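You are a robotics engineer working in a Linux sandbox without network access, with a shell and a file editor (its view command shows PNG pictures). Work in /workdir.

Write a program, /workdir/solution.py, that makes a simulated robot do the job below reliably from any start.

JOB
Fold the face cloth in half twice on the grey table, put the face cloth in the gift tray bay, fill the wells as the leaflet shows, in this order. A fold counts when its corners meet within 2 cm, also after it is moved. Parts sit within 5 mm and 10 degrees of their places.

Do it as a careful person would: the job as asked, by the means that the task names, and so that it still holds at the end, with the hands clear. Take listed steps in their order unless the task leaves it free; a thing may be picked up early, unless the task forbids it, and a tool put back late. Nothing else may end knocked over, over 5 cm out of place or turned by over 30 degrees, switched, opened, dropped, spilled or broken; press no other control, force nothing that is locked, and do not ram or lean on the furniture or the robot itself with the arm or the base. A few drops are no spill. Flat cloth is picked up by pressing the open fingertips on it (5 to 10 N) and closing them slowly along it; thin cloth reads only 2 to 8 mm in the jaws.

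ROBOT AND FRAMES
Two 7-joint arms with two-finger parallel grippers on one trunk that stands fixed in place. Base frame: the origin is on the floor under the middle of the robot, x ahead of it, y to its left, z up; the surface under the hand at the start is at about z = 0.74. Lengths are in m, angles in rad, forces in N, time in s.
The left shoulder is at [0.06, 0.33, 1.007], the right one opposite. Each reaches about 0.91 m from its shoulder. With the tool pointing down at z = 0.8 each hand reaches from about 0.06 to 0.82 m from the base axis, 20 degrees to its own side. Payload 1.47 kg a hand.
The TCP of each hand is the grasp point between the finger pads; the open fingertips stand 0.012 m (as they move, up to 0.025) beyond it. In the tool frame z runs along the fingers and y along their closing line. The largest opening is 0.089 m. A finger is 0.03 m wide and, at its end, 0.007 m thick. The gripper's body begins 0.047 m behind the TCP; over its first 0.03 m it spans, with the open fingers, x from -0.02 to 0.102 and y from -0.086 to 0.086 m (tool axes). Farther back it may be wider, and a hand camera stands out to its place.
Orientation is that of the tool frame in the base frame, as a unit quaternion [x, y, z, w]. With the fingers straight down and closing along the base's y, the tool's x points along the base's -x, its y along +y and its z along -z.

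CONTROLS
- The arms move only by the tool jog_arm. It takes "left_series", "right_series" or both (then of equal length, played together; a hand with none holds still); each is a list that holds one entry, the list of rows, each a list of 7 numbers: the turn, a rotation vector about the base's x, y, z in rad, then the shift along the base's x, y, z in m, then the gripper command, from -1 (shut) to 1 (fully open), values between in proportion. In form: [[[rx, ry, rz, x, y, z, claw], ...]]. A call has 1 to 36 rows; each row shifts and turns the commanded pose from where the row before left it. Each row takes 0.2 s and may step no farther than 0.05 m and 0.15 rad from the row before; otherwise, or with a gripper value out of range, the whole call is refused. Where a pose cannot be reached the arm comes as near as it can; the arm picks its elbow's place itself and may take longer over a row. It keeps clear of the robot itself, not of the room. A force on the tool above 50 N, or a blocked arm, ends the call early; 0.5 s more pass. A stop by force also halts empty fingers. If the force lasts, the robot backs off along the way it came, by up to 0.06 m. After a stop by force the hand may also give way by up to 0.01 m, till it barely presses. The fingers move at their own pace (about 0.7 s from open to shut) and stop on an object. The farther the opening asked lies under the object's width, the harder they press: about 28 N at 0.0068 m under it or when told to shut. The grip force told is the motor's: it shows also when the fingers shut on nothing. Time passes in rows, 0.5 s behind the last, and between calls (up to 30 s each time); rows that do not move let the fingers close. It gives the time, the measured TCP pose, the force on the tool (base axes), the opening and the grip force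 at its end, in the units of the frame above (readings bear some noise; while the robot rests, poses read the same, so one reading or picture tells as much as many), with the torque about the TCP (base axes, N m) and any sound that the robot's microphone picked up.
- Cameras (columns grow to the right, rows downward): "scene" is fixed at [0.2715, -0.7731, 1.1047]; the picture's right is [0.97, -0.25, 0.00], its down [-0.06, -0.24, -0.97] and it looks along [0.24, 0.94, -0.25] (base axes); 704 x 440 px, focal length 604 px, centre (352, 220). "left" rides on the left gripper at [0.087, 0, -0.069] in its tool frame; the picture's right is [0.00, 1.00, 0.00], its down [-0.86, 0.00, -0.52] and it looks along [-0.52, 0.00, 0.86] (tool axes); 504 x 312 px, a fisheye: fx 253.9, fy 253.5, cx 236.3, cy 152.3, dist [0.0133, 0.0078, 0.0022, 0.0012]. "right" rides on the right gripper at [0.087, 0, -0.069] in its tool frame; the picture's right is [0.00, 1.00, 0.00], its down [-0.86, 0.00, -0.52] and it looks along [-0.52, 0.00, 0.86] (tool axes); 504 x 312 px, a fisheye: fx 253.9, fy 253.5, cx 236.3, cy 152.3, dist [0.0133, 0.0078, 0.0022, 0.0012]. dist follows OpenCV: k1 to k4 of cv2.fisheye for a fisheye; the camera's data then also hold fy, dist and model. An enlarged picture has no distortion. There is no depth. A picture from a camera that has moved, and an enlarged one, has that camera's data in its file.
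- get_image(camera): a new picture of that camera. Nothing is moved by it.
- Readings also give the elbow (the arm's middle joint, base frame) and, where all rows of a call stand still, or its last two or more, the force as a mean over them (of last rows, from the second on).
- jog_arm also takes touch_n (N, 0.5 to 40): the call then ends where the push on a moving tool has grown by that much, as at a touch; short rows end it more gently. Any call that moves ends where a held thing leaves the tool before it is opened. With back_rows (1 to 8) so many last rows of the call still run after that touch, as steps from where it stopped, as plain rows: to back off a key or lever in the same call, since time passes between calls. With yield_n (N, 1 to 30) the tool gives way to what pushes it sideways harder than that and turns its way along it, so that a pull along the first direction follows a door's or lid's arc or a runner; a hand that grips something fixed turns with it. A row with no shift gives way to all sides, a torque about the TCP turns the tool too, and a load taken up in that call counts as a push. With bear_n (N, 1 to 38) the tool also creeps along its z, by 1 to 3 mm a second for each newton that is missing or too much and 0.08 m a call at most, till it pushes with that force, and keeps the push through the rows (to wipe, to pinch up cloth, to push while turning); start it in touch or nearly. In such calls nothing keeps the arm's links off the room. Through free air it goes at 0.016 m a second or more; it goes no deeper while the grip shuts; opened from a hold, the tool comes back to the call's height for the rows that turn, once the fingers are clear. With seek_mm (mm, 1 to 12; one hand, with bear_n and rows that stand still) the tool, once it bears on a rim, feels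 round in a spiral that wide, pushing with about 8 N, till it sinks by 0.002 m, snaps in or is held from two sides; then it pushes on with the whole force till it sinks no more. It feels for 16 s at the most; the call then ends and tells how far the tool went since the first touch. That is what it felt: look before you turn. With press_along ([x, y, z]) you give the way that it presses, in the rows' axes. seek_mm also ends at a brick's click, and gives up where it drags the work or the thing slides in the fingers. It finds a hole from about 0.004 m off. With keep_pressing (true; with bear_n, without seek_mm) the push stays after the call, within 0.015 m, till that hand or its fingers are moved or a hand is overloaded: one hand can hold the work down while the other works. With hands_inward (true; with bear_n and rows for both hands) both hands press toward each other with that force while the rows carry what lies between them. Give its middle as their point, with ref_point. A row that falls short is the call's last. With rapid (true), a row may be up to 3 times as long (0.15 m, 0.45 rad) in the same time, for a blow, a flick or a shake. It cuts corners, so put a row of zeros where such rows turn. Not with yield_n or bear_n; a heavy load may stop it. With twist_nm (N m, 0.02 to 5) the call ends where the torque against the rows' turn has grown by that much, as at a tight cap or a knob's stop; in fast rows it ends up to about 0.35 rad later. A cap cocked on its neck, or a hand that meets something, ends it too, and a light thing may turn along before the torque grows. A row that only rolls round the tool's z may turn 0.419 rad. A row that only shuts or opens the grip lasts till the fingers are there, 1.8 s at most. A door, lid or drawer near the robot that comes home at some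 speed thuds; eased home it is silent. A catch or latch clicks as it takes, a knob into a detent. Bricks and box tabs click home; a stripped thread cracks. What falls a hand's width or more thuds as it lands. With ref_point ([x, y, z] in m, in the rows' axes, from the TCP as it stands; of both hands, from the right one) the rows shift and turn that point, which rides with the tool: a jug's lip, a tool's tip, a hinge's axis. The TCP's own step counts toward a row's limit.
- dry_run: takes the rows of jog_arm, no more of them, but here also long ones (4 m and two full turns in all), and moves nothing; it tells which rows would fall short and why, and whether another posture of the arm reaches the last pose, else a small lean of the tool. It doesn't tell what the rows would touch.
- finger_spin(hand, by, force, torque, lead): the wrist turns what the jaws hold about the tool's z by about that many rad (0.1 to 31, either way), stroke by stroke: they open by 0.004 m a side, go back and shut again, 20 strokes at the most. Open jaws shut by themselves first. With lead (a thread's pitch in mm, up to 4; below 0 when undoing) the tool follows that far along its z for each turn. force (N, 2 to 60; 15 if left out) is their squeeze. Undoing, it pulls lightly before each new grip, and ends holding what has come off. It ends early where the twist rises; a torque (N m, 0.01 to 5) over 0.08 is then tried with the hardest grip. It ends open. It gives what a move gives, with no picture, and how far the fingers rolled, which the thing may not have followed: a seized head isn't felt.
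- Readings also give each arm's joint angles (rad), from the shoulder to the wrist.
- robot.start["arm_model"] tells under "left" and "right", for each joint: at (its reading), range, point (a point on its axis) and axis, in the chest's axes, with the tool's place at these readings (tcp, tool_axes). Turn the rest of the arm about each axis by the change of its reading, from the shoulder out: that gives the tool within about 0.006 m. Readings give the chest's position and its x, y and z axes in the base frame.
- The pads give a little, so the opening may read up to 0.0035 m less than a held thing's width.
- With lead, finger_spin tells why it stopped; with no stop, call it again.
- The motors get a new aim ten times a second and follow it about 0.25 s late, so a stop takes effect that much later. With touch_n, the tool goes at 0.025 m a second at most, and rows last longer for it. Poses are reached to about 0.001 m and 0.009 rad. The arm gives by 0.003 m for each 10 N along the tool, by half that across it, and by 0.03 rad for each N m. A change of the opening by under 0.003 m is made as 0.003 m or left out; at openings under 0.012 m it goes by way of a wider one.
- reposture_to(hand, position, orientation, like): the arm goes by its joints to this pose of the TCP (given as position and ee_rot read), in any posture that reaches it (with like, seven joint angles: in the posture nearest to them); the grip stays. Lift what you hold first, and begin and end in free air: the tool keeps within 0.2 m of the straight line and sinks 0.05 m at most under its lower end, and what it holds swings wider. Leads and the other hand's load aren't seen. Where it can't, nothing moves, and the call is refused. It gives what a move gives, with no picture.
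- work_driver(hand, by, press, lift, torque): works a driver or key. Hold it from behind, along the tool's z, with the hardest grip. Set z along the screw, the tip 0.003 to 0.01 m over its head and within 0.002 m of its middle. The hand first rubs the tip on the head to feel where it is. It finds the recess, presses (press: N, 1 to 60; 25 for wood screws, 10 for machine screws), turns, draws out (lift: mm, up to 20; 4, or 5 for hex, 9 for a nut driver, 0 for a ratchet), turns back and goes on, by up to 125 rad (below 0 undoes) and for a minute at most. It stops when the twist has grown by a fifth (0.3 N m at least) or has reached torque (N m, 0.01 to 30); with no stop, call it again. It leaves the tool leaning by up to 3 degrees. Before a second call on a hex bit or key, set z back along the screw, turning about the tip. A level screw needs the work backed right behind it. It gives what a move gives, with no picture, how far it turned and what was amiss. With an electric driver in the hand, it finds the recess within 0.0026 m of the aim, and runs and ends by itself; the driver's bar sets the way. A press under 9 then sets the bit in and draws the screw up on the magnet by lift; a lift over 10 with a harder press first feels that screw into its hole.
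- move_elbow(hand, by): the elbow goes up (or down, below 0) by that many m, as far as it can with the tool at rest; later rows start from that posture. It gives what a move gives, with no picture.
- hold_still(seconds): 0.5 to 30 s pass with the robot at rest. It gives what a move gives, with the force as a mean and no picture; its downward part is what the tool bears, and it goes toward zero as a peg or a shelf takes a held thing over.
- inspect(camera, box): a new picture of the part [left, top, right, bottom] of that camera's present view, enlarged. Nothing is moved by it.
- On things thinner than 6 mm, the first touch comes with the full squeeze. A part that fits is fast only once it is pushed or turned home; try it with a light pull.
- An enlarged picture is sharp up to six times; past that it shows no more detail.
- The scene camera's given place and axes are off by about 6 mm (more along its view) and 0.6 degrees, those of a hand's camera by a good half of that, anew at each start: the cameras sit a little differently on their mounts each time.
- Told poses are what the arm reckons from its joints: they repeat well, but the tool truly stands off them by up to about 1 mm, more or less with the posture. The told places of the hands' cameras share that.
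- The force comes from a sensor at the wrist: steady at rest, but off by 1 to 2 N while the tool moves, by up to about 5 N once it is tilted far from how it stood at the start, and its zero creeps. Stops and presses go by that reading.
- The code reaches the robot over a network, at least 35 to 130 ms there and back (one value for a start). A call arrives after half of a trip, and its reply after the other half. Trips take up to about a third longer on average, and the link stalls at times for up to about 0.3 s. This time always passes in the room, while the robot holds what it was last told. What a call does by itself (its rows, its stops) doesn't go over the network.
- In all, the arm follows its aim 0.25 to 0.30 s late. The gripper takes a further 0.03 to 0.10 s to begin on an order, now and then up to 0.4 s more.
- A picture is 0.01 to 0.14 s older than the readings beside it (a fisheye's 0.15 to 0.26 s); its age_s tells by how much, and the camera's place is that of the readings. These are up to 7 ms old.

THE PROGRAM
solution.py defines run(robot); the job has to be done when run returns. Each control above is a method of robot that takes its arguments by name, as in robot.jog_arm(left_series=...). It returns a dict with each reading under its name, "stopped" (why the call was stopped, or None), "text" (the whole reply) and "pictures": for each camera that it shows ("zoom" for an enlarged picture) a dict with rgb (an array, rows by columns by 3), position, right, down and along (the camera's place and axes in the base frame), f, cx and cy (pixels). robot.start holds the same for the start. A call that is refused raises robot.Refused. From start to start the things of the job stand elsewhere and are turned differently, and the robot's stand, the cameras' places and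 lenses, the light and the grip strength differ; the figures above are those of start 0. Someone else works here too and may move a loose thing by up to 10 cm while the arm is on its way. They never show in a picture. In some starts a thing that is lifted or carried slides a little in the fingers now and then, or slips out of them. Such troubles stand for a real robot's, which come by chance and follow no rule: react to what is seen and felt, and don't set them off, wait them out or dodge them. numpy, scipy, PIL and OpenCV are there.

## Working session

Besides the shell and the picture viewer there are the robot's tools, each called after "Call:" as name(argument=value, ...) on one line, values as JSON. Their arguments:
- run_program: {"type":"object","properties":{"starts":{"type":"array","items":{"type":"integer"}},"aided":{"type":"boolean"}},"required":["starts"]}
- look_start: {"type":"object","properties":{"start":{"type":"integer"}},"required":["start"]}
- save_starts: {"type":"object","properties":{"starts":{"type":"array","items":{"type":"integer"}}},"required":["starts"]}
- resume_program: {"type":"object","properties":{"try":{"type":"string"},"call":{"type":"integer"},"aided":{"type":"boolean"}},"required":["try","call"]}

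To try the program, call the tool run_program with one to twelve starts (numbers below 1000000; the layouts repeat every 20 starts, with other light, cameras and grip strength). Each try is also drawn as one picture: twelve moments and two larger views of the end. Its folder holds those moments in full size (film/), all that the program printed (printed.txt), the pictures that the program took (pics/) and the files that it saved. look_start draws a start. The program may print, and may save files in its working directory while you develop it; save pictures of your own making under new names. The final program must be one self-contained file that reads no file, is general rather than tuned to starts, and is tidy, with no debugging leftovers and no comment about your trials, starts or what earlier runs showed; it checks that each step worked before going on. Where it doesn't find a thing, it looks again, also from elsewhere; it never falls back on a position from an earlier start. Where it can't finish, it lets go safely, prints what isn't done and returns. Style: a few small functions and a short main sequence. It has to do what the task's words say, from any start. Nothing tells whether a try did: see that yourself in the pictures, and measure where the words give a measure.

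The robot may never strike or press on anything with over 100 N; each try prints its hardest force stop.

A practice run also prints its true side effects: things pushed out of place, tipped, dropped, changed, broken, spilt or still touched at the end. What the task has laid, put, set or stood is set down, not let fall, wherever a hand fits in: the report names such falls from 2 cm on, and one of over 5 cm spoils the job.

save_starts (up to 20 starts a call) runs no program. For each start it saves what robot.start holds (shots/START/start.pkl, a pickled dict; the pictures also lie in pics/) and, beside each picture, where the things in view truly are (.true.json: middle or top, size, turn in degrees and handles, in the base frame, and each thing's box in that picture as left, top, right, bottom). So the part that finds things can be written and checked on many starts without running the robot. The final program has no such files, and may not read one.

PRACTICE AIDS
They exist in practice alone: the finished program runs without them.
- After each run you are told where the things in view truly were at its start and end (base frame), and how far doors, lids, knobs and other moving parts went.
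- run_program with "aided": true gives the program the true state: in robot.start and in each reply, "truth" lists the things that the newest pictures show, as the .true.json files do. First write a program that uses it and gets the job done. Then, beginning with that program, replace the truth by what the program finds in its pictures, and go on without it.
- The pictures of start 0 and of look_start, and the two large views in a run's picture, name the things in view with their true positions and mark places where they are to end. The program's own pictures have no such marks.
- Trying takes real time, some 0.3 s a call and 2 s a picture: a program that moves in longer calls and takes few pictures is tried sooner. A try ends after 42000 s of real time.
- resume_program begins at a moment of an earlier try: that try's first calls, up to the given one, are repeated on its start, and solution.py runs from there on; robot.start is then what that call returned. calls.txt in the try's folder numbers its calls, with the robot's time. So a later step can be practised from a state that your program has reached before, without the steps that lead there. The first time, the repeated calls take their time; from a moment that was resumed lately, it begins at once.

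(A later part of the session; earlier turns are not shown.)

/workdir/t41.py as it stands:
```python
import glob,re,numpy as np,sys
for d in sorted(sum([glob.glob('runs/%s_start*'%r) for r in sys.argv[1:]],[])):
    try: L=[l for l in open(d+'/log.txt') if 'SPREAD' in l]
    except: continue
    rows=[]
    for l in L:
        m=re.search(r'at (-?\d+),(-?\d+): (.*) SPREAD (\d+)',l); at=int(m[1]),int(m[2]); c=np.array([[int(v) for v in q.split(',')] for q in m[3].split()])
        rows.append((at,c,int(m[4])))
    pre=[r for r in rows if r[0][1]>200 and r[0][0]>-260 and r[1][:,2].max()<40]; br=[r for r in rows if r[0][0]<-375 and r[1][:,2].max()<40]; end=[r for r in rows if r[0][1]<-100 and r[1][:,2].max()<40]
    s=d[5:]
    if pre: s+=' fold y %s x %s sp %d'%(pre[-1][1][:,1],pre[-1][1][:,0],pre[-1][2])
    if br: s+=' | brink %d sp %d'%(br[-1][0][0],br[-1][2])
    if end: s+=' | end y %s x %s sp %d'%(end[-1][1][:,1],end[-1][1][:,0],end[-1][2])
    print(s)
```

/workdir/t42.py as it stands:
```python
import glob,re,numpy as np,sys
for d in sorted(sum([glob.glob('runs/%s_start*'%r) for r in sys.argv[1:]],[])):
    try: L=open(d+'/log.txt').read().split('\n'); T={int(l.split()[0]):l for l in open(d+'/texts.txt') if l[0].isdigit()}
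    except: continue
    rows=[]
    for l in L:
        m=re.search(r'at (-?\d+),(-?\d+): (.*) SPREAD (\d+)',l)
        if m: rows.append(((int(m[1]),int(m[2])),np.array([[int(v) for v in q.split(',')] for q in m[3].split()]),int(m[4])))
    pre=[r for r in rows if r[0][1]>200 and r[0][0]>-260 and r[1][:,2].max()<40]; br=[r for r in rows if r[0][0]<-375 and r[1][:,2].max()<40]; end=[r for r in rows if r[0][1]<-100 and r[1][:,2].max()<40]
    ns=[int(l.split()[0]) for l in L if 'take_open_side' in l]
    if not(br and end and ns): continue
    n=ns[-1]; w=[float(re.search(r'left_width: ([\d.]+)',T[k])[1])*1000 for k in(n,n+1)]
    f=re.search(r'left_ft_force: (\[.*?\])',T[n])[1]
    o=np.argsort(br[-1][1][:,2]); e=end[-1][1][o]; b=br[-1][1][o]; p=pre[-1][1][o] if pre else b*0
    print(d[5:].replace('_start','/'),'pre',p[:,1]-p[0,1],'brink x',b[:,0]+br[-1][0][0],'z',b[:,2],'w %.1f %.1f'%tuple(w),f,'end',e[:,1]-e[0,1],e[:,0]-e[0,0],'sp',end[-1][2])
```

```bash
cd /workdir; python t42.py 030 | cut -c1-175; for s in 120 124 168 131 161; do echo == $s; grep -E "ST |folds 1" runs/030_start$s/log.txt | cut -c1-150; done; grep -h -o "edge .*" runs/030_start*/log.txt | sort | uniq | tr '\n' ' '
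```

```text
== 120
93 t=141 cloth folds 1 rag 0 L288 W141 a94 | -219,260,3 -208,-17,3 -200,-3,4 -222,265,14 open 0.51 top 20 edge -374.8
  ST clamp 118 w10.8 tip [-377  271    6] | -19,61,-6 -28,60,15 -35,65,10 -27,59,2
  ST lift 120 w10.0 tip [-295  272  148] | -31,54,6 -4,63,29 -16,68,31 -27,56,17
  ST hang 122 w10.0 tip [ -84 -280  148] | 54,32,4 60,8,29 67,18,30 56,29,16
  ST laid 124 w10.0 tip [ -83 -188   32] | 58,25,-13 57,26,14 66,35,9 58,30,0
  ST open 126 w36.0 tip [ -83 -197   42] | 58,34,-26 57,35,2 63,45,-2 57,39,-12
== 124
89 t=140 cloth folds 1 rag 0 L284 W138 a94 | -220,260,4 -209,-18,3 -202,-5,6 -225,265,18 open 0.51 top 20 edge -375.3
  ST clamp 114 w10.6 tip [-377  377    6] | -21,64,-5 -32,58,17 -39,62,12 -28,60,4
  ST lift 116 w9.5 tip [-297  378  148] | -28,59,8 -4,62,32 -15,66,33 -22,60,19
  ST hang 118 w9.5 tip [ -84 -279  147] | 58,35,4 60,14,30 66,25,31 59,29,16
  ST laid 120 w9.5 tip [ -83 -186   32] | 62,26,-9 57,31,17 65,38,13 60,31,3
  ST open 122 w35.7 tip [ -84 -195   43] | 61,36,-24 57,41,2 61,50,-3 58,42,-12
== 168
83 t=126 cloth folds 1 rag 0 L286 W139 a94 | -225,266,4 -212,-12,3 -204,3,4 -231,271,9 open 0.52 top 20 edge -374.2
  ST clamp 108 w11.2 tip [-375  370    6] | -23,62,-5 -28,59,18 -35,66,13 -30,59,4
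  ST lift 110 w9.9 tip [-295  370  148] | -30,56,11 2,61,33 -9,67,35 -28,55,21
  ST hang 112 w9.9 tip [ -84 -281  149] | 54,35,7 59,10,30 68,18,32 55,33,17
  ST laid 114 w9.9 tip [ -83 -188   32] | 54,33,-11 57,27,17 66,37,12 55,38,0
  ST open 116 w36.0 tip [ -84 -196   42] | 55,42,-22 57,35,3 62,47,1 52,47,-13
== 131
83 t=131 cloth folds 1 rag 0 L282 W137 a95 | -225,266,4 -211,-12,3 -203,2,4 -233,270,9 open 0.52 top 21 edge -373.9
  ST clamp 108 w12.2 tip [-376  371    5] | -25,63,-4 -29,57,19 -37,64,12 -31,58,5
  ST lift 110 w10.9 tip [-295  370  149] | -28,60,13 0,61,35 -9,67,38 -27,57,23
  ST hang 112 w10.9 tip [ -83 -281  148] | 53,40,6 59,11,31 67,19,34 52,37,17
  ST laid 114 w10.9 tip [ -84 -186   32] | 56,36,-10 57,27,20 64,39,15 53,40,-1
  ST open 116 w35.5 tip [ -84 -195   42] | 55,46,-23 56,37,5 61,50,2 51,50,-13
== 161
73 t=110 cloth folds 1 rag 0 L285 W139 a96 | -224,256,3 -205,-20,3 -196,-7,3 -229,260,14 open 0.52 top 21 edge -374.1
  ST clamp 98 w10.8 tip [-375  370    6] | -25,63,-5 -28,56,21 -37,64,15 -32,60,7
  ST lift 100 w10.1 tip [-294  370  148] | -34,53,11 1,58,33 -12,66,34 -27,57,22
  ST hang 102 w10.1 tip [ -85 -278  148] | 54,35,15 52,8,40 60,20,42 55,31,27
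  ST laid 104 w10.1 tip [ -84 -186   32] | 58,32,-9 56,25,18 65,36,16 59,35,5
  ST open 106 w36.0 tip [ -84 -194   43] | 57,41,-21 56,34,5 61,46,4 56,44,-8
edge -373.3 edge -373.9 edge -374.1 edge -374.2 edge -374.6 edge -374.8 edge -375.2 edge -375.3 Traceback (most recent call last):
  File "/workdir/t42.py", line 12, in <module>
    n=ns[-1]; w=[float(re.search(r'left_width: ([\d.]+)',T[k])[1])*1000 for k in(n,n+1)]
                       ~~~~~~~~~~~~~~~~~~~~~~~~~~~~~~~~~~~~~~~^^^
TypeError: 'NoneType' object is not subscriptable
```

```bash
cd /workdir; ls; wc -l src/*.py; cat build.sh; cat src/f_cloth.py
```

```text
__pycache__
build.sh
calib013.pkl
dev.py
ed1.py
ed2.py
ed3.py
ed4.py
ed5.py
lg.sh
lib.py
mont.py
old_carry.txt
pics
pp.py
prog.py
runs
see.py
shots
sight.pkl
snaps.py
solution.py
src
src_021
src_022
src_023
src_024
src_026
src_028
start0
sub.py
t1.py
t10.py
t11.py
t12.py
t13.py
t14.py
t15.py
t16.py
t17.py
t18.py
t19.py
t2.py
t20.py
t21.py
t22.py
t23.py
t24.py
t25.py
t26.py
t27.py
t28.py
t29.py
t3.py
t30.py
t31.py
t32.py
t33.py
t4.py
t40.py
t41.py
t42.py
t5.py
t6.py
t7.py
t8.py
t8h.py
t9.py
tc.py
tops.py
tsee.py
v
views.py
viz.py
  140 src/a_head.py
  113 src/b_arms.py
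  125 src/c_see.py
  187 src/d_scene.py
  228 src/e_parts.py
  288 src/e_stray.py
  435 src/f_cloth.py
   55 src/z_main.py
 1571 total
cd /workdir; cat src/*.py > prog.py; python3 -c "import prog"


# ---------------------------------------------------------------- seeing the cloth

SIDE = 0.275
Corner = namedtuple("Corner", "at inward index doubt")
Cloth = namedtuple("Cloth", "outline middle along length width folds ragged")


def cloth_outline(picture, near, within, z=TABLE + 0.004):
    """The outline of the largest yellow patch: anticlockwise, a point for each mm. None if there is no large one."""
    xy = grid(near, within)
    red, green, blue = np.moveaxis(np.nan_to_num(colours(picture, xy, z)), 2, 0)
    yellow = (red - blue > 0.28 * (red + 10)) & (green - blue > 0.62 * (red - blue)) & (green - blue < 1.5 * (red - blue))
    mask = cv2.morphologyEx(yellow.astype(np.uint8), cv2.MORPH_CLOSE, np.ones((3, 3)))
    contour = max(cv2.findContours(mask, cv2.RETR_EXTERNAL, cv2.CHAIN_APPROX_NONE)[0], key=cv2.contourArea, default=None)
    if contour is None or cv2.contourArea(contour) < 3000:
        return None
    line = gaussian_filter1d(xy[contour[:, 0, 1], contour[:, 0, 0]], 1.5, axis=0, mode="wrap")
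    line = line[::int(np.sign(cross(line, np.roll(line, -1, 0)).sum()))]
    length = np.cumsum(dist(line, np.roll(line, 1, 0)))
    return np.transpose([np.interp(np.arange(0, length[-1], MM), length, c, period=length[-1]) for c in line.T])


def straight(points):
    """Middle, direction and roughness of a run of points."""
    middle = points.mean(0)
    _, spread, axes = np.linalg.svd(points - middle, full_matrices=False)
    return middle, axes[0] * np.sign(axes[0] @ (points[-1] - points[0])), spread[1] / np.sqrt(len(points))


def find_corners(outline):
    """The corners of an outline. The cloth's own are sharp and square with straight sides: they leave little doubt."""
    def opening(u, v):
        return np.degrees(np.arctan2(cross(u, v), (u * v).sum(-1))) % 360

    angles = opening(np.roll(outline, -18, 0) - outline, np.roll(outline, 18, 0) - outline)
    corners = []
    for index in np.flatnonzero((angles < 135) & (-angles == maximum_filter1d(-angles, 31, mode="wrap"))):
        (p, u, rough_u), (q, v, rough_v) = (straight(outline[(index + way * np.arange(6, 45)) % len(outline)]) for way in (1, -1))
        if 25 < opening(u, v) < 150:
            tip = p + u * cross(q - p, v) / cross(u, v)
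            blunt = dist(outline, tip).min()
            doubt = abs(opening(u, v) - 90) / 15 + blunt / 0.004 + max(rough_u, rough_v) / MM
            corners.append(Corner(tip if blunt < 0.006 else outline[index], heading(u + v), index, doubt))
    return corners


def corner_near(outline, xy, within):
    corners = [c for c in find_corners(outline) if dist(c.at, xy) < within] if outline is not None else []
    return min(corners, key=lambda c: c.doubt, default=None)


def corner_pair(outline):
    """Two of the cloth's own corners with their whole edge lying open, the cloth to the left of it; or None."""
    corners = [c for c in find_corners(outline) if c.doubt < 2.6]
    pairs = []
    for a, b in permutations(corners, 2):
        length, angle = (b.index - a.index) % len(outline) * MM, heading(b.at - a.at)
        askew = max(abs(wrap(a.inward - angle - 45)), abs(wrap(b.inward - angle - 135)))
        if 0.7 * SIDE < length < 1.15 * SIDE and dist(a.at, b.at) > 0.6 * SIDE and askew < 55:
            pairs.append((a.doubt + b.doubt + abs(wrap(angle - 80)) / 45 + abs(length - SIDE) / 0.04, a, b))
    return min(pairs, key=lambda pair: pair[0])[1:] if pairs else None


def inner_edge(picture, outline):
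    """How far inside its outline the cloth shows the dark edge of a layer."""
    xy = grid(outline.mean(0), 0.18)
    light = np.nan_to_num(colours(picture, xy, TABLE + 0.015))[..., :2].mean(2)
    dark = light < 0.94 * cv2.morphologyEx(light, cv2.MORPH_CLOSE, np.ones((9, 9))) - 1
    inside = cv2.fillPoly(np.zeros(dark.shape, np.uint8), [np.rint((outline - xy[0, 0]) / MM).astype(np.int32)[:, ::-1]], 1)
    return np.sort(cv2.distanceTransform(inside, cv2.DIST_L2, 3) * dark, axis=None)[-25] * MM


def as_cloth(picture, outline, along):
    """The rectangle that the cloth fits, its length about `along` if it is square, and how often it is folded."""
    steps = np.roll(outline, -10, 0) - outline
    angle = np.degrees(np.angle(np.sum((steps[:, 0] + 1j * steps[:, 1]) ** 4))) / 4
    angle += 90 * np.round(wrap(along - angle) / 90)
    axes = toward(np.array([angle, angle + 90]))
    low, high = np.percentile(outline @ axes.T, [6, 94], axis=0)
    length, width = high - low
    if width > 1.5 * length:
        return as_cloth(picture, outline, (angle + 90) % 180)
    filled = cross(outline, np.roll(outline, -1, 0)).sum() / 2 / np.prod(np.ptp(outline @ axes.T, axis=0))
    fits = [filled > 0.85 and abs(length - SIDE / folds) < 0.022 and abs(width - SIDE / 2) < 0.018 for folds in (1, 2)]
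    return Cloth(outline, (low + high) / 2 @ axes, angle, length, width, int(np.dot(fits, (1, 2))), inner_edge(picture, outline) > 0.028)


def look_at_cloth(scene, near, along):
    """The cloth as seen from straight above. It is looked for round `near`, then further afield."""
    scene.arms.asked["left"] = OPEN
    for spot in (near, (0.5, 0.4), (0.55, 0.1), (0.65, 0.3), (0.5, -0.1)):
        for _ in range(3):
            picture = scene.arms.look("left", at_height(spot, TABLE), outward("left", spot) / 2, 0.42, 0.28, 25, 5)
            outline = cloth_outline(picture, spot, 0.27, TABLE + 0.01)
            if outline is None:
                break
            if abs(outline - spot).max() < 0.23:
                scene.note_cloth(outline)
                return as_cloth(picture, outline, along)
            spot = (outline.min(0) + outline.max(0)) / 2
    raise Trouble("the face cloth was not found")


# ---------------------------------------------------------------- folding the cloth

CORNER_INSET, CORNER_GAP, HELD_SIDE = 0.02, 0.04, 0.238
CORNER_LEAN = {"left": 0, "right": 30}
CORNER_BACK = {"left": (0.027, 0.010), "right": (0.047, 0.023)}
END_GRIP, END_GOAL, END_GAP = -0.1135, (0.0775, 0.0045), 0.044  # from the strip's middle
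BRINK = 0.036  # how far from the table's edge the folded cloth's middle lies when its open side juts out


def fingers_at(xy, height, turn, opening=None):
    """The Via that puts the lowest edge of the fingertips over xy, at a height above the table."""
    low_edge = 0.012 * unit(turn[:2, 0]) * (turn[2, 0] > 0.15)
    return Via(tips_at(xy + low_edge, TABLE + height, turn, opening or 0.01), turn, opening)


def reaching(hand, xy, height, facing, lean=0):
    """A turn of the hand, leaning at least by `lean`, in which it reaches a place."""
    return tool(facing, max(lean, least_lean(hand, xy + 0.012 * toward(facing), TABLE + height, facing)))


def pinch(arms, hand, xy, turn, gap, force=7, top=0.012):
    """Presses the open fingertips on the cloth and closes them along it. Tells whether cloth is in the jaws."""
    arms.move({hand: [fingers_at(xy, top + 0.03, turn, gap), fingers_at(xy, top, turn, gap), Via()]})
    arms.move({hand: [fingers_at(xy, -0.01, turn, gap)]}, touch_n=5)
    arms.move({hand: [Via(), Via(opening=0.0), Via()]}, bear_n=force, press_along=[0, 0, -1])
    return has_cloth(arms, hand)


def has_cloth(arms, hand):
    return arms.width(hand) > 0.0012


def release(arms, hands, gap):
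    arms.move({hand: [Via(opening=gap), Via(), Via(arms.pose(hand)[0] + 0.09 * UP)] for hand in hands})


def release_toward(arms, angle, sweep=0.0):
    """Opens the left pinch toward an angle, where the cloth ends. The rear finger stays: it would drag the cloth back."""
    stages = ((0, 0, 0.014), (0.007, 0, None), (0.014, 0, 0.029), (0.021, 0, 0.044), (0.021, 0, 0.056), (0.021, 0.005, None),
              (0.021 + sweep, 0.012, None), (0.021 + sweep, 0.08, None))
    tcp, _ = arms.pose("left")
    arms.move({"left": [Via(tcp + at_height(shift * toward(angle), rise), None, gap) for shift, rise, gap in stages]}, step=0.025)


def drag(scene, outline, about, shift, twist):
    """Slides the cloth by its leading part, so that the point `about` moves by `shift` and the rest trails flat."""
    arms, contour = scene.arms, outline.astype(np.float32)
    spots = grid(outline.mean(0), 0.15)[::5, ::5].reshape(-1, 2)
    depth = np.array([cv2.pointPolygonTest(contour, tuple(spot), True) for spot in spots])
    start = spots[((spots - about) @ unit(shift) - 3 * np.maximum(0.035 - depth, 0)).argmax()]
    end = about + shift + dist(start, about) * toward(heading(start - about) + twist)
    end[0] = max(end[0], scene.edge + 0.04)
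    facing = heading(end - start) % 180 - 90
    turn = reaching("left", start, 0, facing)
    arms.travel(left=fingers_at(start, 0.12, turn, 0.05))
    if pinch(arms, "left", start, turn, 0.05, top=0.04):
        arms.move({"left": [fingers_at(start + 0.1 * (end - start), 0.03, turn),
                            fingers_at(end, 0.025, reaching("left", end, 0, facing + twist))]}, step=0.035)
    release(arms, ["left"], 0.05)
    return outline.mean(0) + end - start


def shake_out(scene, outline, start):
    """Hangs the cloth from its likeliest corner and trails it over the table, which brings other corners to light."""
    arms, middle = scene.arms, outline.mean(0)
    tip = outline[dist(outline, middle).argmax()]
    corners = [c for c in find_corners(outline) if c.at[0] > scene.edge + 0.01 and off_tray(scene.tray, c.at) > 0.03]
    corner = min(corners + [Corner(tip, heading(middle - tip), 0, 9)], key=lambda c: c.doubt)
    xy = corner.at + CORNER_INSET * toward(corner.inward)
    turn = reaching("left", xy, 0, corner.inward % 180 - 90)
    arms.travel(left=fingers_at(xy, 0.12, turn, CORNER_GAP))
    if pinch(arms, "left", xy, turn, CORNER_GAP, top=0.03):
        stations = (((-0.03, 0), 0.36), ((-0.02, 0.1), 0.27), ((0.01, 0.22), 0.13), ((0.04, 0.33), 0.015))
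        way = [fingers_at(xy, 0.05, turn), fingers_at((xy + middle) / 2, 0.25, turn)]
        arms.move({"left": way + [fingers_at(start + shift, height, tool(-15)) for shift, height in stations]}, step=0.04)
    release(arms, ["left"], CORNER_GAP)
    return start + [0, 0.15]


def corner_turn(hand, xy, height, angle=90, lean=0):
    """How a hand stands at its end of an edge that runs at `angle`: it closes along its corner's diagonal."""
    return reaching(hand, xy, height, angle - (135 if hand == "left" else 45), max(lean, CORNER_LEAN[hand]))


def corner_hold(hand, xy, height, angle=90, lean=0, opening=None):
    return fingers_at(xy, height, corner_turn(hand, xy, height, angle, lean), opening)


def can_take(scene, right, left, askew=30):
    angle = heading(left.at - right.at)
    return (abs(wrap(angle - 85)) < askew and off_tray(scene.tray, right.at) > 0.04 and
            all(corner.at[0] > scene.edge + 0.02 and
                facing_and_lean(corner_turn(hand, corner.at + CORNER_INSET * toward(corner.inward), 0, angle))[1] < 50
                for hand, corner in (("right", right), ("left", left))))


def spreading_pair(scene, outline, start):
    """Two places by which to spread the cloth out: the ends of a long straight stretch of its far side, corners if may be."""
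    steps = np.roll(outline, -10, 0) - np.roll(outline, 10, 0)
    places = find_corners(outline) + [Corner(outline[i], heading(steps[i]) + 90, i, 4) for i in range(0, len(outline), 15)]

    def merit(pair):
        a, b = pair
        stretch = np.roll(outline, -a.index, 0)[:(b.index - a.index) % len(outline) + 1]
        bulge = abs(cross(stretch - a.at, unit(b.at - a.at))).max()
        return dist(a.at, b.at) - 4 * bulge - 0.015 * (min(a.doubt, 4) + min(b.doubt, 4)) + 0.3 * (a.at[0] + b.at[0])

    pairs = [(a, b) for a, b in permutations(places, 2) if dist(a.at, b.at) > 0.15 and start[1] - 0.045 < a.at[1] < b.at[1]]
    return next((pair for pair in sorted(pairs, key=merit, reverse=True) if can_take(scene, *pair, 55)), None)


def take_corners(arms, right, left):
    """Pinches up a corner with each hand, after a close look at it. Tells whether both are held."""
    corners, angle = {"right": right, "left": left}, heading(left.at - right.at)
    arms.travel(**{hand: corner_hold(hand, c.at, 0.14, angle, opening=CORNER_GAP) for hand, c in corners.items()})
    arms.move({hand: [corner_hold(hand, c.at + CORNER_INSET * toward(c.inward), 0.055, angle, opening=CORNER_GAP), Via()]
               for hand, c in corners.items()})
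    for hand, corner in corners.items():
        picture = arms.picture(hand, at_height(corner.at, TABLE), 0.08)
        corner = corner_near(cloth_outline(picture, corner.at, 0.1), corner.at, 0.02) or corner
        xy = corner.at + CORNER_INSET * toward(corner.inward)
        if not pinch(arms, hand, xy, corner_turn(hand, xy, 0, angle), CORNER_GAP):
            return False
    return True


def abreast(start, span, *stations, lean=0):
    """The ways of both hands, `span` apart, through stations given as (distance ahead of `start`, height)."""
    return {hand: [corner_hold(hand, start + [x, span * (hand == "left")], height, lean=lean) for x, height in stations]
            for hand in SHOULDER}


def both_hold(arms):
    return all(has_cloth(arms, hand) for hand in SHOULDER)


def hang(arms, start, span):
    """Lifts the cloth with the hands `span` apart, then pulls it taut. Gives their distance."""
    rise = abreast(start, span, (0, 0.15), (0.03, 0.29))
    if arms.move({hand: [Via(arms.pose(hand)[0] + 0.03 * UP)] + way for hand, way in rise.items()}, step=0.04) or not both_hold(arms):
        return span
    before = arms.pose("left")[0]
    arms.move({"left": [Via(before + [0, 0.33 - span, 0])]}, touch_n=2)
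    return span + arms.pose("left")[0][1] - before[1] - 0.005


def run_up(start):
    """How far ahead of `start` the hanging cloth is set down: trailing it from there unrolls its lower edge."""
    return np.clip(0.84 - dist(start, SHOULDER["right"][:2]), 0, 0.11)


def lay_flat(arms, start, span):
    """Trails the hanging cloth over the table toward the robot and lets go: its far side comes to lie open."""
    far = run_up(start)
    arms.move(abreast(start, span, (far + 0.03, 0.32), (far + 0.02, 0.24), (far - 0.06, 0.18), (-0.105, 0.14 - far), (-0.11, 0.02)), step=0.03)
    release(arms, SHOULDER, CORNER_GAP)


def first_fold(arms, start, span):
    """Lays the hanging cloth's lower half on the table and the held corners on its corners. Tells whether those showed."""
    far = run_up(start)
    arms.move(abreast(start, span, (far + 0.03, 0.3), (far + 0.04, 0.25), (-0.04, 0.21), (-0.11, 0.15), (-0.185, 0.085)), step=0.03)
    arms.move(abreast(start, span, (-0.14, 0.095), (-0.11, 0.09), (-0.11, 0.09), lean=15), step=0.03)
    lower = {}
    for hand in SHOULDER:
        xy = start + [0.015, span + 0.014 if hand == "left" else -0.014]
        corner = corner_near(cloth_outline(arms.picture(hand, at_height(xy, TABLE), 0.1), xy, 0.1), xy, 0.05)
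        if corner is None or corner.at[0] < start[0] - 0.018 or not both_hold(arms):
            return False
        lower[hand] = corner.at
    if abs(dist(*lower.values()) - SIDE) > 0.025:
        return False
    angle = heading(lower["left"] - lower["right"])
    ahead, inward = toward(angle - 90), {"right": toward(angle), "left": -toward(angle)}
    goal = {hand: lower[hand] - back * ahead + inset * inward[hand] for hand, (back, inset) in CORNER_BACK.items()}
    excess = max(dist(*goal.values()) - span - 0.006, 0)
    arms.move({hand: [corner_hold(hand, goal[hand] + excess / 2 * inward[hand] - back * ahead, height, angle)
                      for back, height in ((0.025, 0.06), (0.005, 0.03), (0, 0.012))] for hand in goal}, step=0.025)
    release(arms, SHOULDER, 0.018)
    return True


def open_and_fold(scene, cloth, start, tries):
    """One step toward the first fold: drags the cloth within reach, shakes or spreads it out, or folds it. Gives its new place."""
    arms, corners = scene.arms, corner_pair(cloth.outline)
    ready = corners and can_take(scene, *corners)
    twist = corners and wrap(80 - heading(corners[1].at - corners[0].at))
    goal, right_end = start + [-0.01, -0.015], cloth.outline[cloth.outline[:, 1].argmin()]
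    if corners and not ready and abs(twist) < 45 and tries % 3 < 2:
        return drag(scene, cloth.outline, corners[0].at, goal - corners[0].at, twist)
    pair = corners if ready else spreading_pair(scene, cloth.outline, start)
    if pair is None and right_end[1] > goal[1] + 0.04 and tries % 3 < 2:
        return drag(scene, cloth.outline, right_end, goal - right_end, 0)
    if pair is None or (not ready and tries % 6 == 5):
        return shake_out(scene, cloth.outline, start)
    if take_corners(arms, *pair):
        span = hang(arms, start, min(0.75 * SIDE, dist(pair[0].at, pair[1].at) - 0.01))
        if not (ready and abs(span - HELD_SIDE) < 0.018 and both_hold(arms) and first_fold(arms, start, span)):
            lay_flat(arms, start, span)
    else:
        release(arms, SHOULDER, CORNER_GAP)
    arms.travel(right=REST["right"])
    return start + [-0.02, 0.12]


def second_fold(arms, strip):
    """Pinches both layers in the middle of the strip's right end, and turns that over onto the left end."""
    ahead, turn = toward(strip.along), reaching("left", strip.middle, 0.08, strip.along - 90)
    start = strip.middle + END_GRIP * ahead
    end = strip.middle + END_GOAL[0] * ahead + END_GOAL[1] * toward(strip.along - 90)
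    arms.travel(left=fingers_at(start, 0.1, turn, END_GAP))
    for force in (7, 9, 10):
        if pinch(arms, "left", start, turn, END_GAP + (force - 7) * 2 * MM, force) and arms.width("left") > 0.0076:
            arc = [fingers_at(start + (end - start) * (2 * s + 1 - np.cos(np.pi * s)) / 4,
                              0.008 + 0.08 * np.sin(np.pi * s) + 0.02 * s, turn) for s in np.arange(1, 11) / 10]
            arms.move({"left": arc}, step=0.035)
            return release_toward(arms, strip.along, 0.035)
        release_toward(arms, strip.along + 180)


def smooth(arms, square):
    """Brushes over the folded cloth toward its open side, which turns over an end that lies folded back."""
    ahead, turn = toward(square.along), reaching("left", square.middle, 0, square.along - 90)
    stations = ((-0.035, 0.1), (-0.035, 0.045), (-0.015, 0.029), (0.07, 0.027), (0.08, 0.09))
    way = [fingers_at(square.middle + shift * ahead, height, turn, 0.014) for shift, height in stations]
    arms.travel(left=way[0])
    arms.move({"left": way[1:]}, step=0.025)


def slide(arms, square, goal, facing, twist):
    """Slides the folded cloth under the open fingertips till its middle is at `goal`, and turns it by `twist`."""
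    turn, there = reaching("left", square.middle, 0, facing), reaching("left", goal, 0, facing + twist)
    arms.travel(left=fingers_at(square.middle, 0.12, turn, OPEN))
    arms.move({"left": [fingers_at(square.middle, 0.04, turn, OPEN), Via()]})
    arms.move({"left": [fingers_at(square.middle, -0.005, turn, OPEN)]}, touch_n=3)
    height = arms.pose("left")[0][2] - fingers_at(square.middle, 0, turn, OPEN).tcp[2]
    arms.move({"left": [fingers_at(goal, height, there, OPEN), Via()]}, step=0.025, swing=0.12, bear_n=3, press_along=[0, 0, -1])
    arms.move({"left": [Via(arms.pose("left")[0] + 0.07 * UP)]})


def lower_finger_at(xy, height, turn, opening=0.0):
    """The Via that puts the tip of a rolled hand's lower finger over xy, at a height above the table."""
    gap = max(opening, 0.01)
    return Via(at_height(xy, TABLE + height) + turn @ [0, gap / 2, -tip_length(gap)], turn, opening)


def take_open_side(scene, square):
    """Clamps all layers where the cloth's open side juts out over the table's edge. Tells whether they are held."""
    arms, turn = scene.arms, tool(90, 0, 60)
    xy = np.array([scene.edge - 0.006, (square.middle + toward(square.along) * square.length / 2)[1]])
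    arms.travel(left=fingers_at(xy - [0.02, 0], 0.14, tool(90), 0.075))
    way = [lower_finger_at(xy - [back, 0], height, turn, 0.075) for back, height in ((0.05, 0.04), (0.05, -0.03), (0, -0.03), (0, -0.006))]
    if not arms.move({"left": way}, step=0.03) and arms.arrived("left", way[-1]):
        arms.move({"left": [lower_finger_at(xy, -0.003, turn, gap) for gap in (0.06, 0.045, 0.03, 0.015, 0, 0, 0)]})
        if arms.width("left") > 0.0075:
            return True
    arms.move({"left": [way[-1], *way[1::-1], fingers_at(xy, 0.14, tool(90), 0.075)]}, step=0.03)
    return False


def lay_in_bay(scene):
    """Lifts the clamped cloth off the table and lays it in the bay, its fold first."""
    arms, here = scene.arms, scene.arms.pose("left")[0][:2]

    def over_bay(along, height, roll):
        xy = on_tray(scene.tray, np.add(BAY_MIDDLE, (0, along)))
        return within_reach("left", lower_finger_at(xy, height, tool(scene.tray[2], 0, roll)), at_height(xy, TABLE + height))

    way = [lower_finger_at(here + [ahead, 0], height, tool(90, 0, roll))
           for ahead, height, roll in ((0.025, 0.04, 50), (0.055, 0.095, 35), (0.1, 0.15, 20))]
    way += [over_bay(*station) for station in ((0.22, 0.15, 20), (-0.055, 0.145, 25), (-0.055, 0.145, 25))]
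    if not arms.move({"left": way}, step=0.03) and has_cloth(arms, "left"):
        stations = ((-0.055, 0.115, 28), (-0.03, 0.095, 37), (0.005, 0.065, 46), (0.031, 0.04, 50), (0.036, 0.028, 50))
        arms.move({"left": [over_bay(*station) for station in stations] + [Via()]}, step=0.025)
    tcp, turn = arms.pose("left")
    free = tcp + 0.013 * turn[:, 1]
    arms.move({"left": [Via(free, None, 0.036), Via(), Via(free - 0.05 * turn[:, 2]), Via(free - 0.06 * turn[:, 2] + 0.06 * UP)]}, step=0.02)


def make_room(scene, start):
    """Accounts for all parts, drawing the cloth aside if one may be under it, and clears them off the folding place."""
    cloth = look_at_cloth(scene, start + [0.06, 0.04], 90)
    if scene.missing():
        scene.arms.travel(left=REST["left"])
        scene.note_parts(scene.overview() + scene.all_round(scene.tray[:2] + [-0.18, 0.28]))
    if scene.missing():
        scene.arms.travel(right=REST["right"])
        scene.lost = cloth.middle
        cloth = look_at_cloth(scene, drag(scene, cloth.outline, cloth.middle, np.array([-0.14, 0.1]), 20), 90)
    scene.arms.travel(left=REST["left"])
    if scene.missing():
        tidy_up(scene)
    for _ in range(4):
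        if not clear_away(scene, lambda xy, shape: start[1] - (0.06 if shape is SOAP else 0.12) - xy[..., 1]):
            tidy_up(scene)
    scene.arms.travel(right=REST["right"]._replace(opening=OPEN))
    return cloth.middle


def cloth_into_bay(scene):
    """Looks at the cloth and takes the step that is due, till it lies folded twice in the middle of the bay."""
    arms = scene.arms
    start = np.array([scene.edge + 0.145, scene.tray[1] + 0.355])
    near, along, smoothed, tries = make_room(scene, start), 90, False, 0
    for _ in range(24):
        cloth = look_at_cloth(scene, near, along)
        near, along, bay = cloth.middle, cloth.along, on_tray(scene.tray, BAY_MIDDLE)
        brink = np.array([scene.edge + BRINK, min(0.58, start[1] + 0.39)])
        if cloth.folds == 2 and cloth.ragged and not smoothed:
            smooth(arms, cloth)
        elif cloth.folds == 0 or cloth.ragged:
            near, along, tries = open_and_fold(scene, cloth, start, tries), 90, tries + 1
        elif cloth.folds == 1:
            second_fold(arms, cloth)
        elif dist(near, bay) < 0.014:
            arms.travel(left=REST["left"])
            return True
        elif dist(near, bay) < 0.06:
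            slide(arms, cloth, bay, (along + 45) % 90 - 45, (scene.tray[2] - along + 45) % 90 - 45)
        elif abs(near[0] - brink[0]) > 0.005 or abs(near[1] - brink[1]) > 0.03 or abs(wrap(along - 180)) > 8:
            slide(arms, cloth, brink, along % 360 - 180, 180 - along % 360)
            near, along = brink, 180
        else:
            scene.note_tray()
            arms.travel(right=REST["right"])
            if take_open_side(scene, cloth):
                lay_in_bay(scene)
                near, along = on_tray(scene.tray, BAY_MIDDLE), scene.tray[2] + 90
        smoothed = cloth.ragged
    raise Trouble("the face cloth would not fold")
```

```bash
cd /workdir; cat src/z_main.py; python t41.py 030 2>&1 | tail -40
```

```text
# ---------------------------------------------------------------- the job

PATIENCE = 2400  # s; after that no more is spent on mishaps


def let_go_safely(arms):
    """Lowers what the hands hold till it rests, opens them and lifts them clear."""
    for hand in SHOULDER:
        if arms.asked[hand] == 0:
            arms.move({hand: [Via(at_height(arms.pose(hand)[0][:2], TABLE + 0.035))]}, touch_n=3)
            release(arms, [hand], max(0.04, arms.width(hand) + 0.01))
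    for hand in SHOULDER:
        tcp, _ = arms.pose(hand)
        arms.move({hand: [Via(at_height(tcp[:2], max(tcp[2], TABLE + 0.2)))]})
    arms.move({hand: [arms.halfway(hand, REST[hand]), REST[hand]] for hand in SHOULDER})


def attempt(arms, step, *arguments):
    """Runs a step. If it runs into trouble, says so, lets go safely and gives None."""
    try:
        return step(*arguments)
    except (Trouble, arms.robot.Refused) as trouble:
        print(f"{step.__name__}: {trouble}")
        let_go_safely(arms)
        return None


def fill_wells(scene):
    """Fills the wells in the leaflet's order, tidying up after each mishap, and checks them all at the end."""
    failures = dict.fromkeys(WELLS, 0)
    for _ in range(3):
        for well in WELLS:
            while well not in scene.filled and failures[well] < 5 and not attempt(scene.arms, fill, scene, well):
                failures[well] += 1
                if scene.arms.now["time"] < PATIENCE:
                    attempt(scene.arms, tidy_up, scene)
        attempt(scene.arms, scene.note_wells)
        if len(scene.filled) == len(WELLS):
            return


def run(robot):
    arms = Arms(robot)
    scene = attempt(arms, Scene, arms) or attempt(arms, Scene, arms)
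    if scene is None:
        return print("Not done: nothing was begun, as the table could not be surveyed.")
    if not any(attempt(arms, cloth_into_bay, scene) for _ in range(2)):
        print("Not done: the face cloth does not lie folded in the bay.")
    fill_wells(scene)
    for well in WELLS:
        if well not in scene.filled:
            print(f"Not done: a well lacks its part ({well.kind}).")
    let_go_safely(arms)
030_start120 fold y [-7  2  8 -1] x [ 0 -2  5 -2] sp 15 | brink -399 sp 17 | end y [-8 -2  8  1] x [ 0 -1  3 -1] sp 16
030_start122 fold y [-7 -1  7  0] x [ 3 -2  4 -6] sp 14 | brink -398 sp 15 | end y [-7 -2  9  2] x [ 2 -2  2 -3] sp 16
030_start124 fold y [-8  3  9 -2] x [ 2 -2  2 -1] sp 17 | brink -400 sp 19 | end y [-9  0 10  0] x [ 2 -1  1  0] sp 19
030_start131 fold y [-5 -1  7  0] x [ 3 -3  4 -3] sp 12 | brink -400 sp 13 | end y [-2 -6  6  4] x [ 0 -2  2 -1] sp 12
030_start135 fold y [-9  3  7 -2] x [ 2 -4  3  0] sp 16 | brink -398 sp 17 | end y [-9  0  8  0] x [ 1 -2  1  0] sp 17
030_start137 fold y [-7 -1  7  0] x [ 3 -3  3 -3] sp 14 | brink -400 sp 15 | end y [-5 -4  7  1] x [ 2 -2  2  0] sp 12
030_start138 fold y [-11   4  11  -5] x [-1 -5  7  0] sp 23 | brink -398 sp 23 | end y [-9  2 11 -2] x [-2 -4  5  1] sp 21
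030_start161 fold y [-5 -1  6  0] x [ 2 -4  3 -2] sp 11 | brink -401 sp 14 | end y [-4 -6  7  4] x [ 1 -2  2  0] sp 13
030_start163 fold y [-6 -1  7 -2] x [ 2 -1  2 -2] sp 13 | brink -397 sp 14 | end y [-5 -3  9  1] x [ 1 -1  1  0] sp 14
030_start166 fold y [-6 -1  7  1] x [ 0 -3  3  1] sp 13 | brink -398 sp 15 | end y [-5 -6  7  2] x [-2 -1  1  1] sp 13
030_start167 fold y [-6 -1  7 -1] x [ 3 -4  2 -2] sp 13 | brink -401 sp 16 | end y [-7 -3  8  1] x [ 2 -4  2  0] sp 15
030_start168 fold y [-6 -1  6  0] x [ 1 -2  4 -3] sp 12 | brink -400 sp 13 | end y [-3 -6  6  4] x [ 0  0  3 -2] sp 12
```

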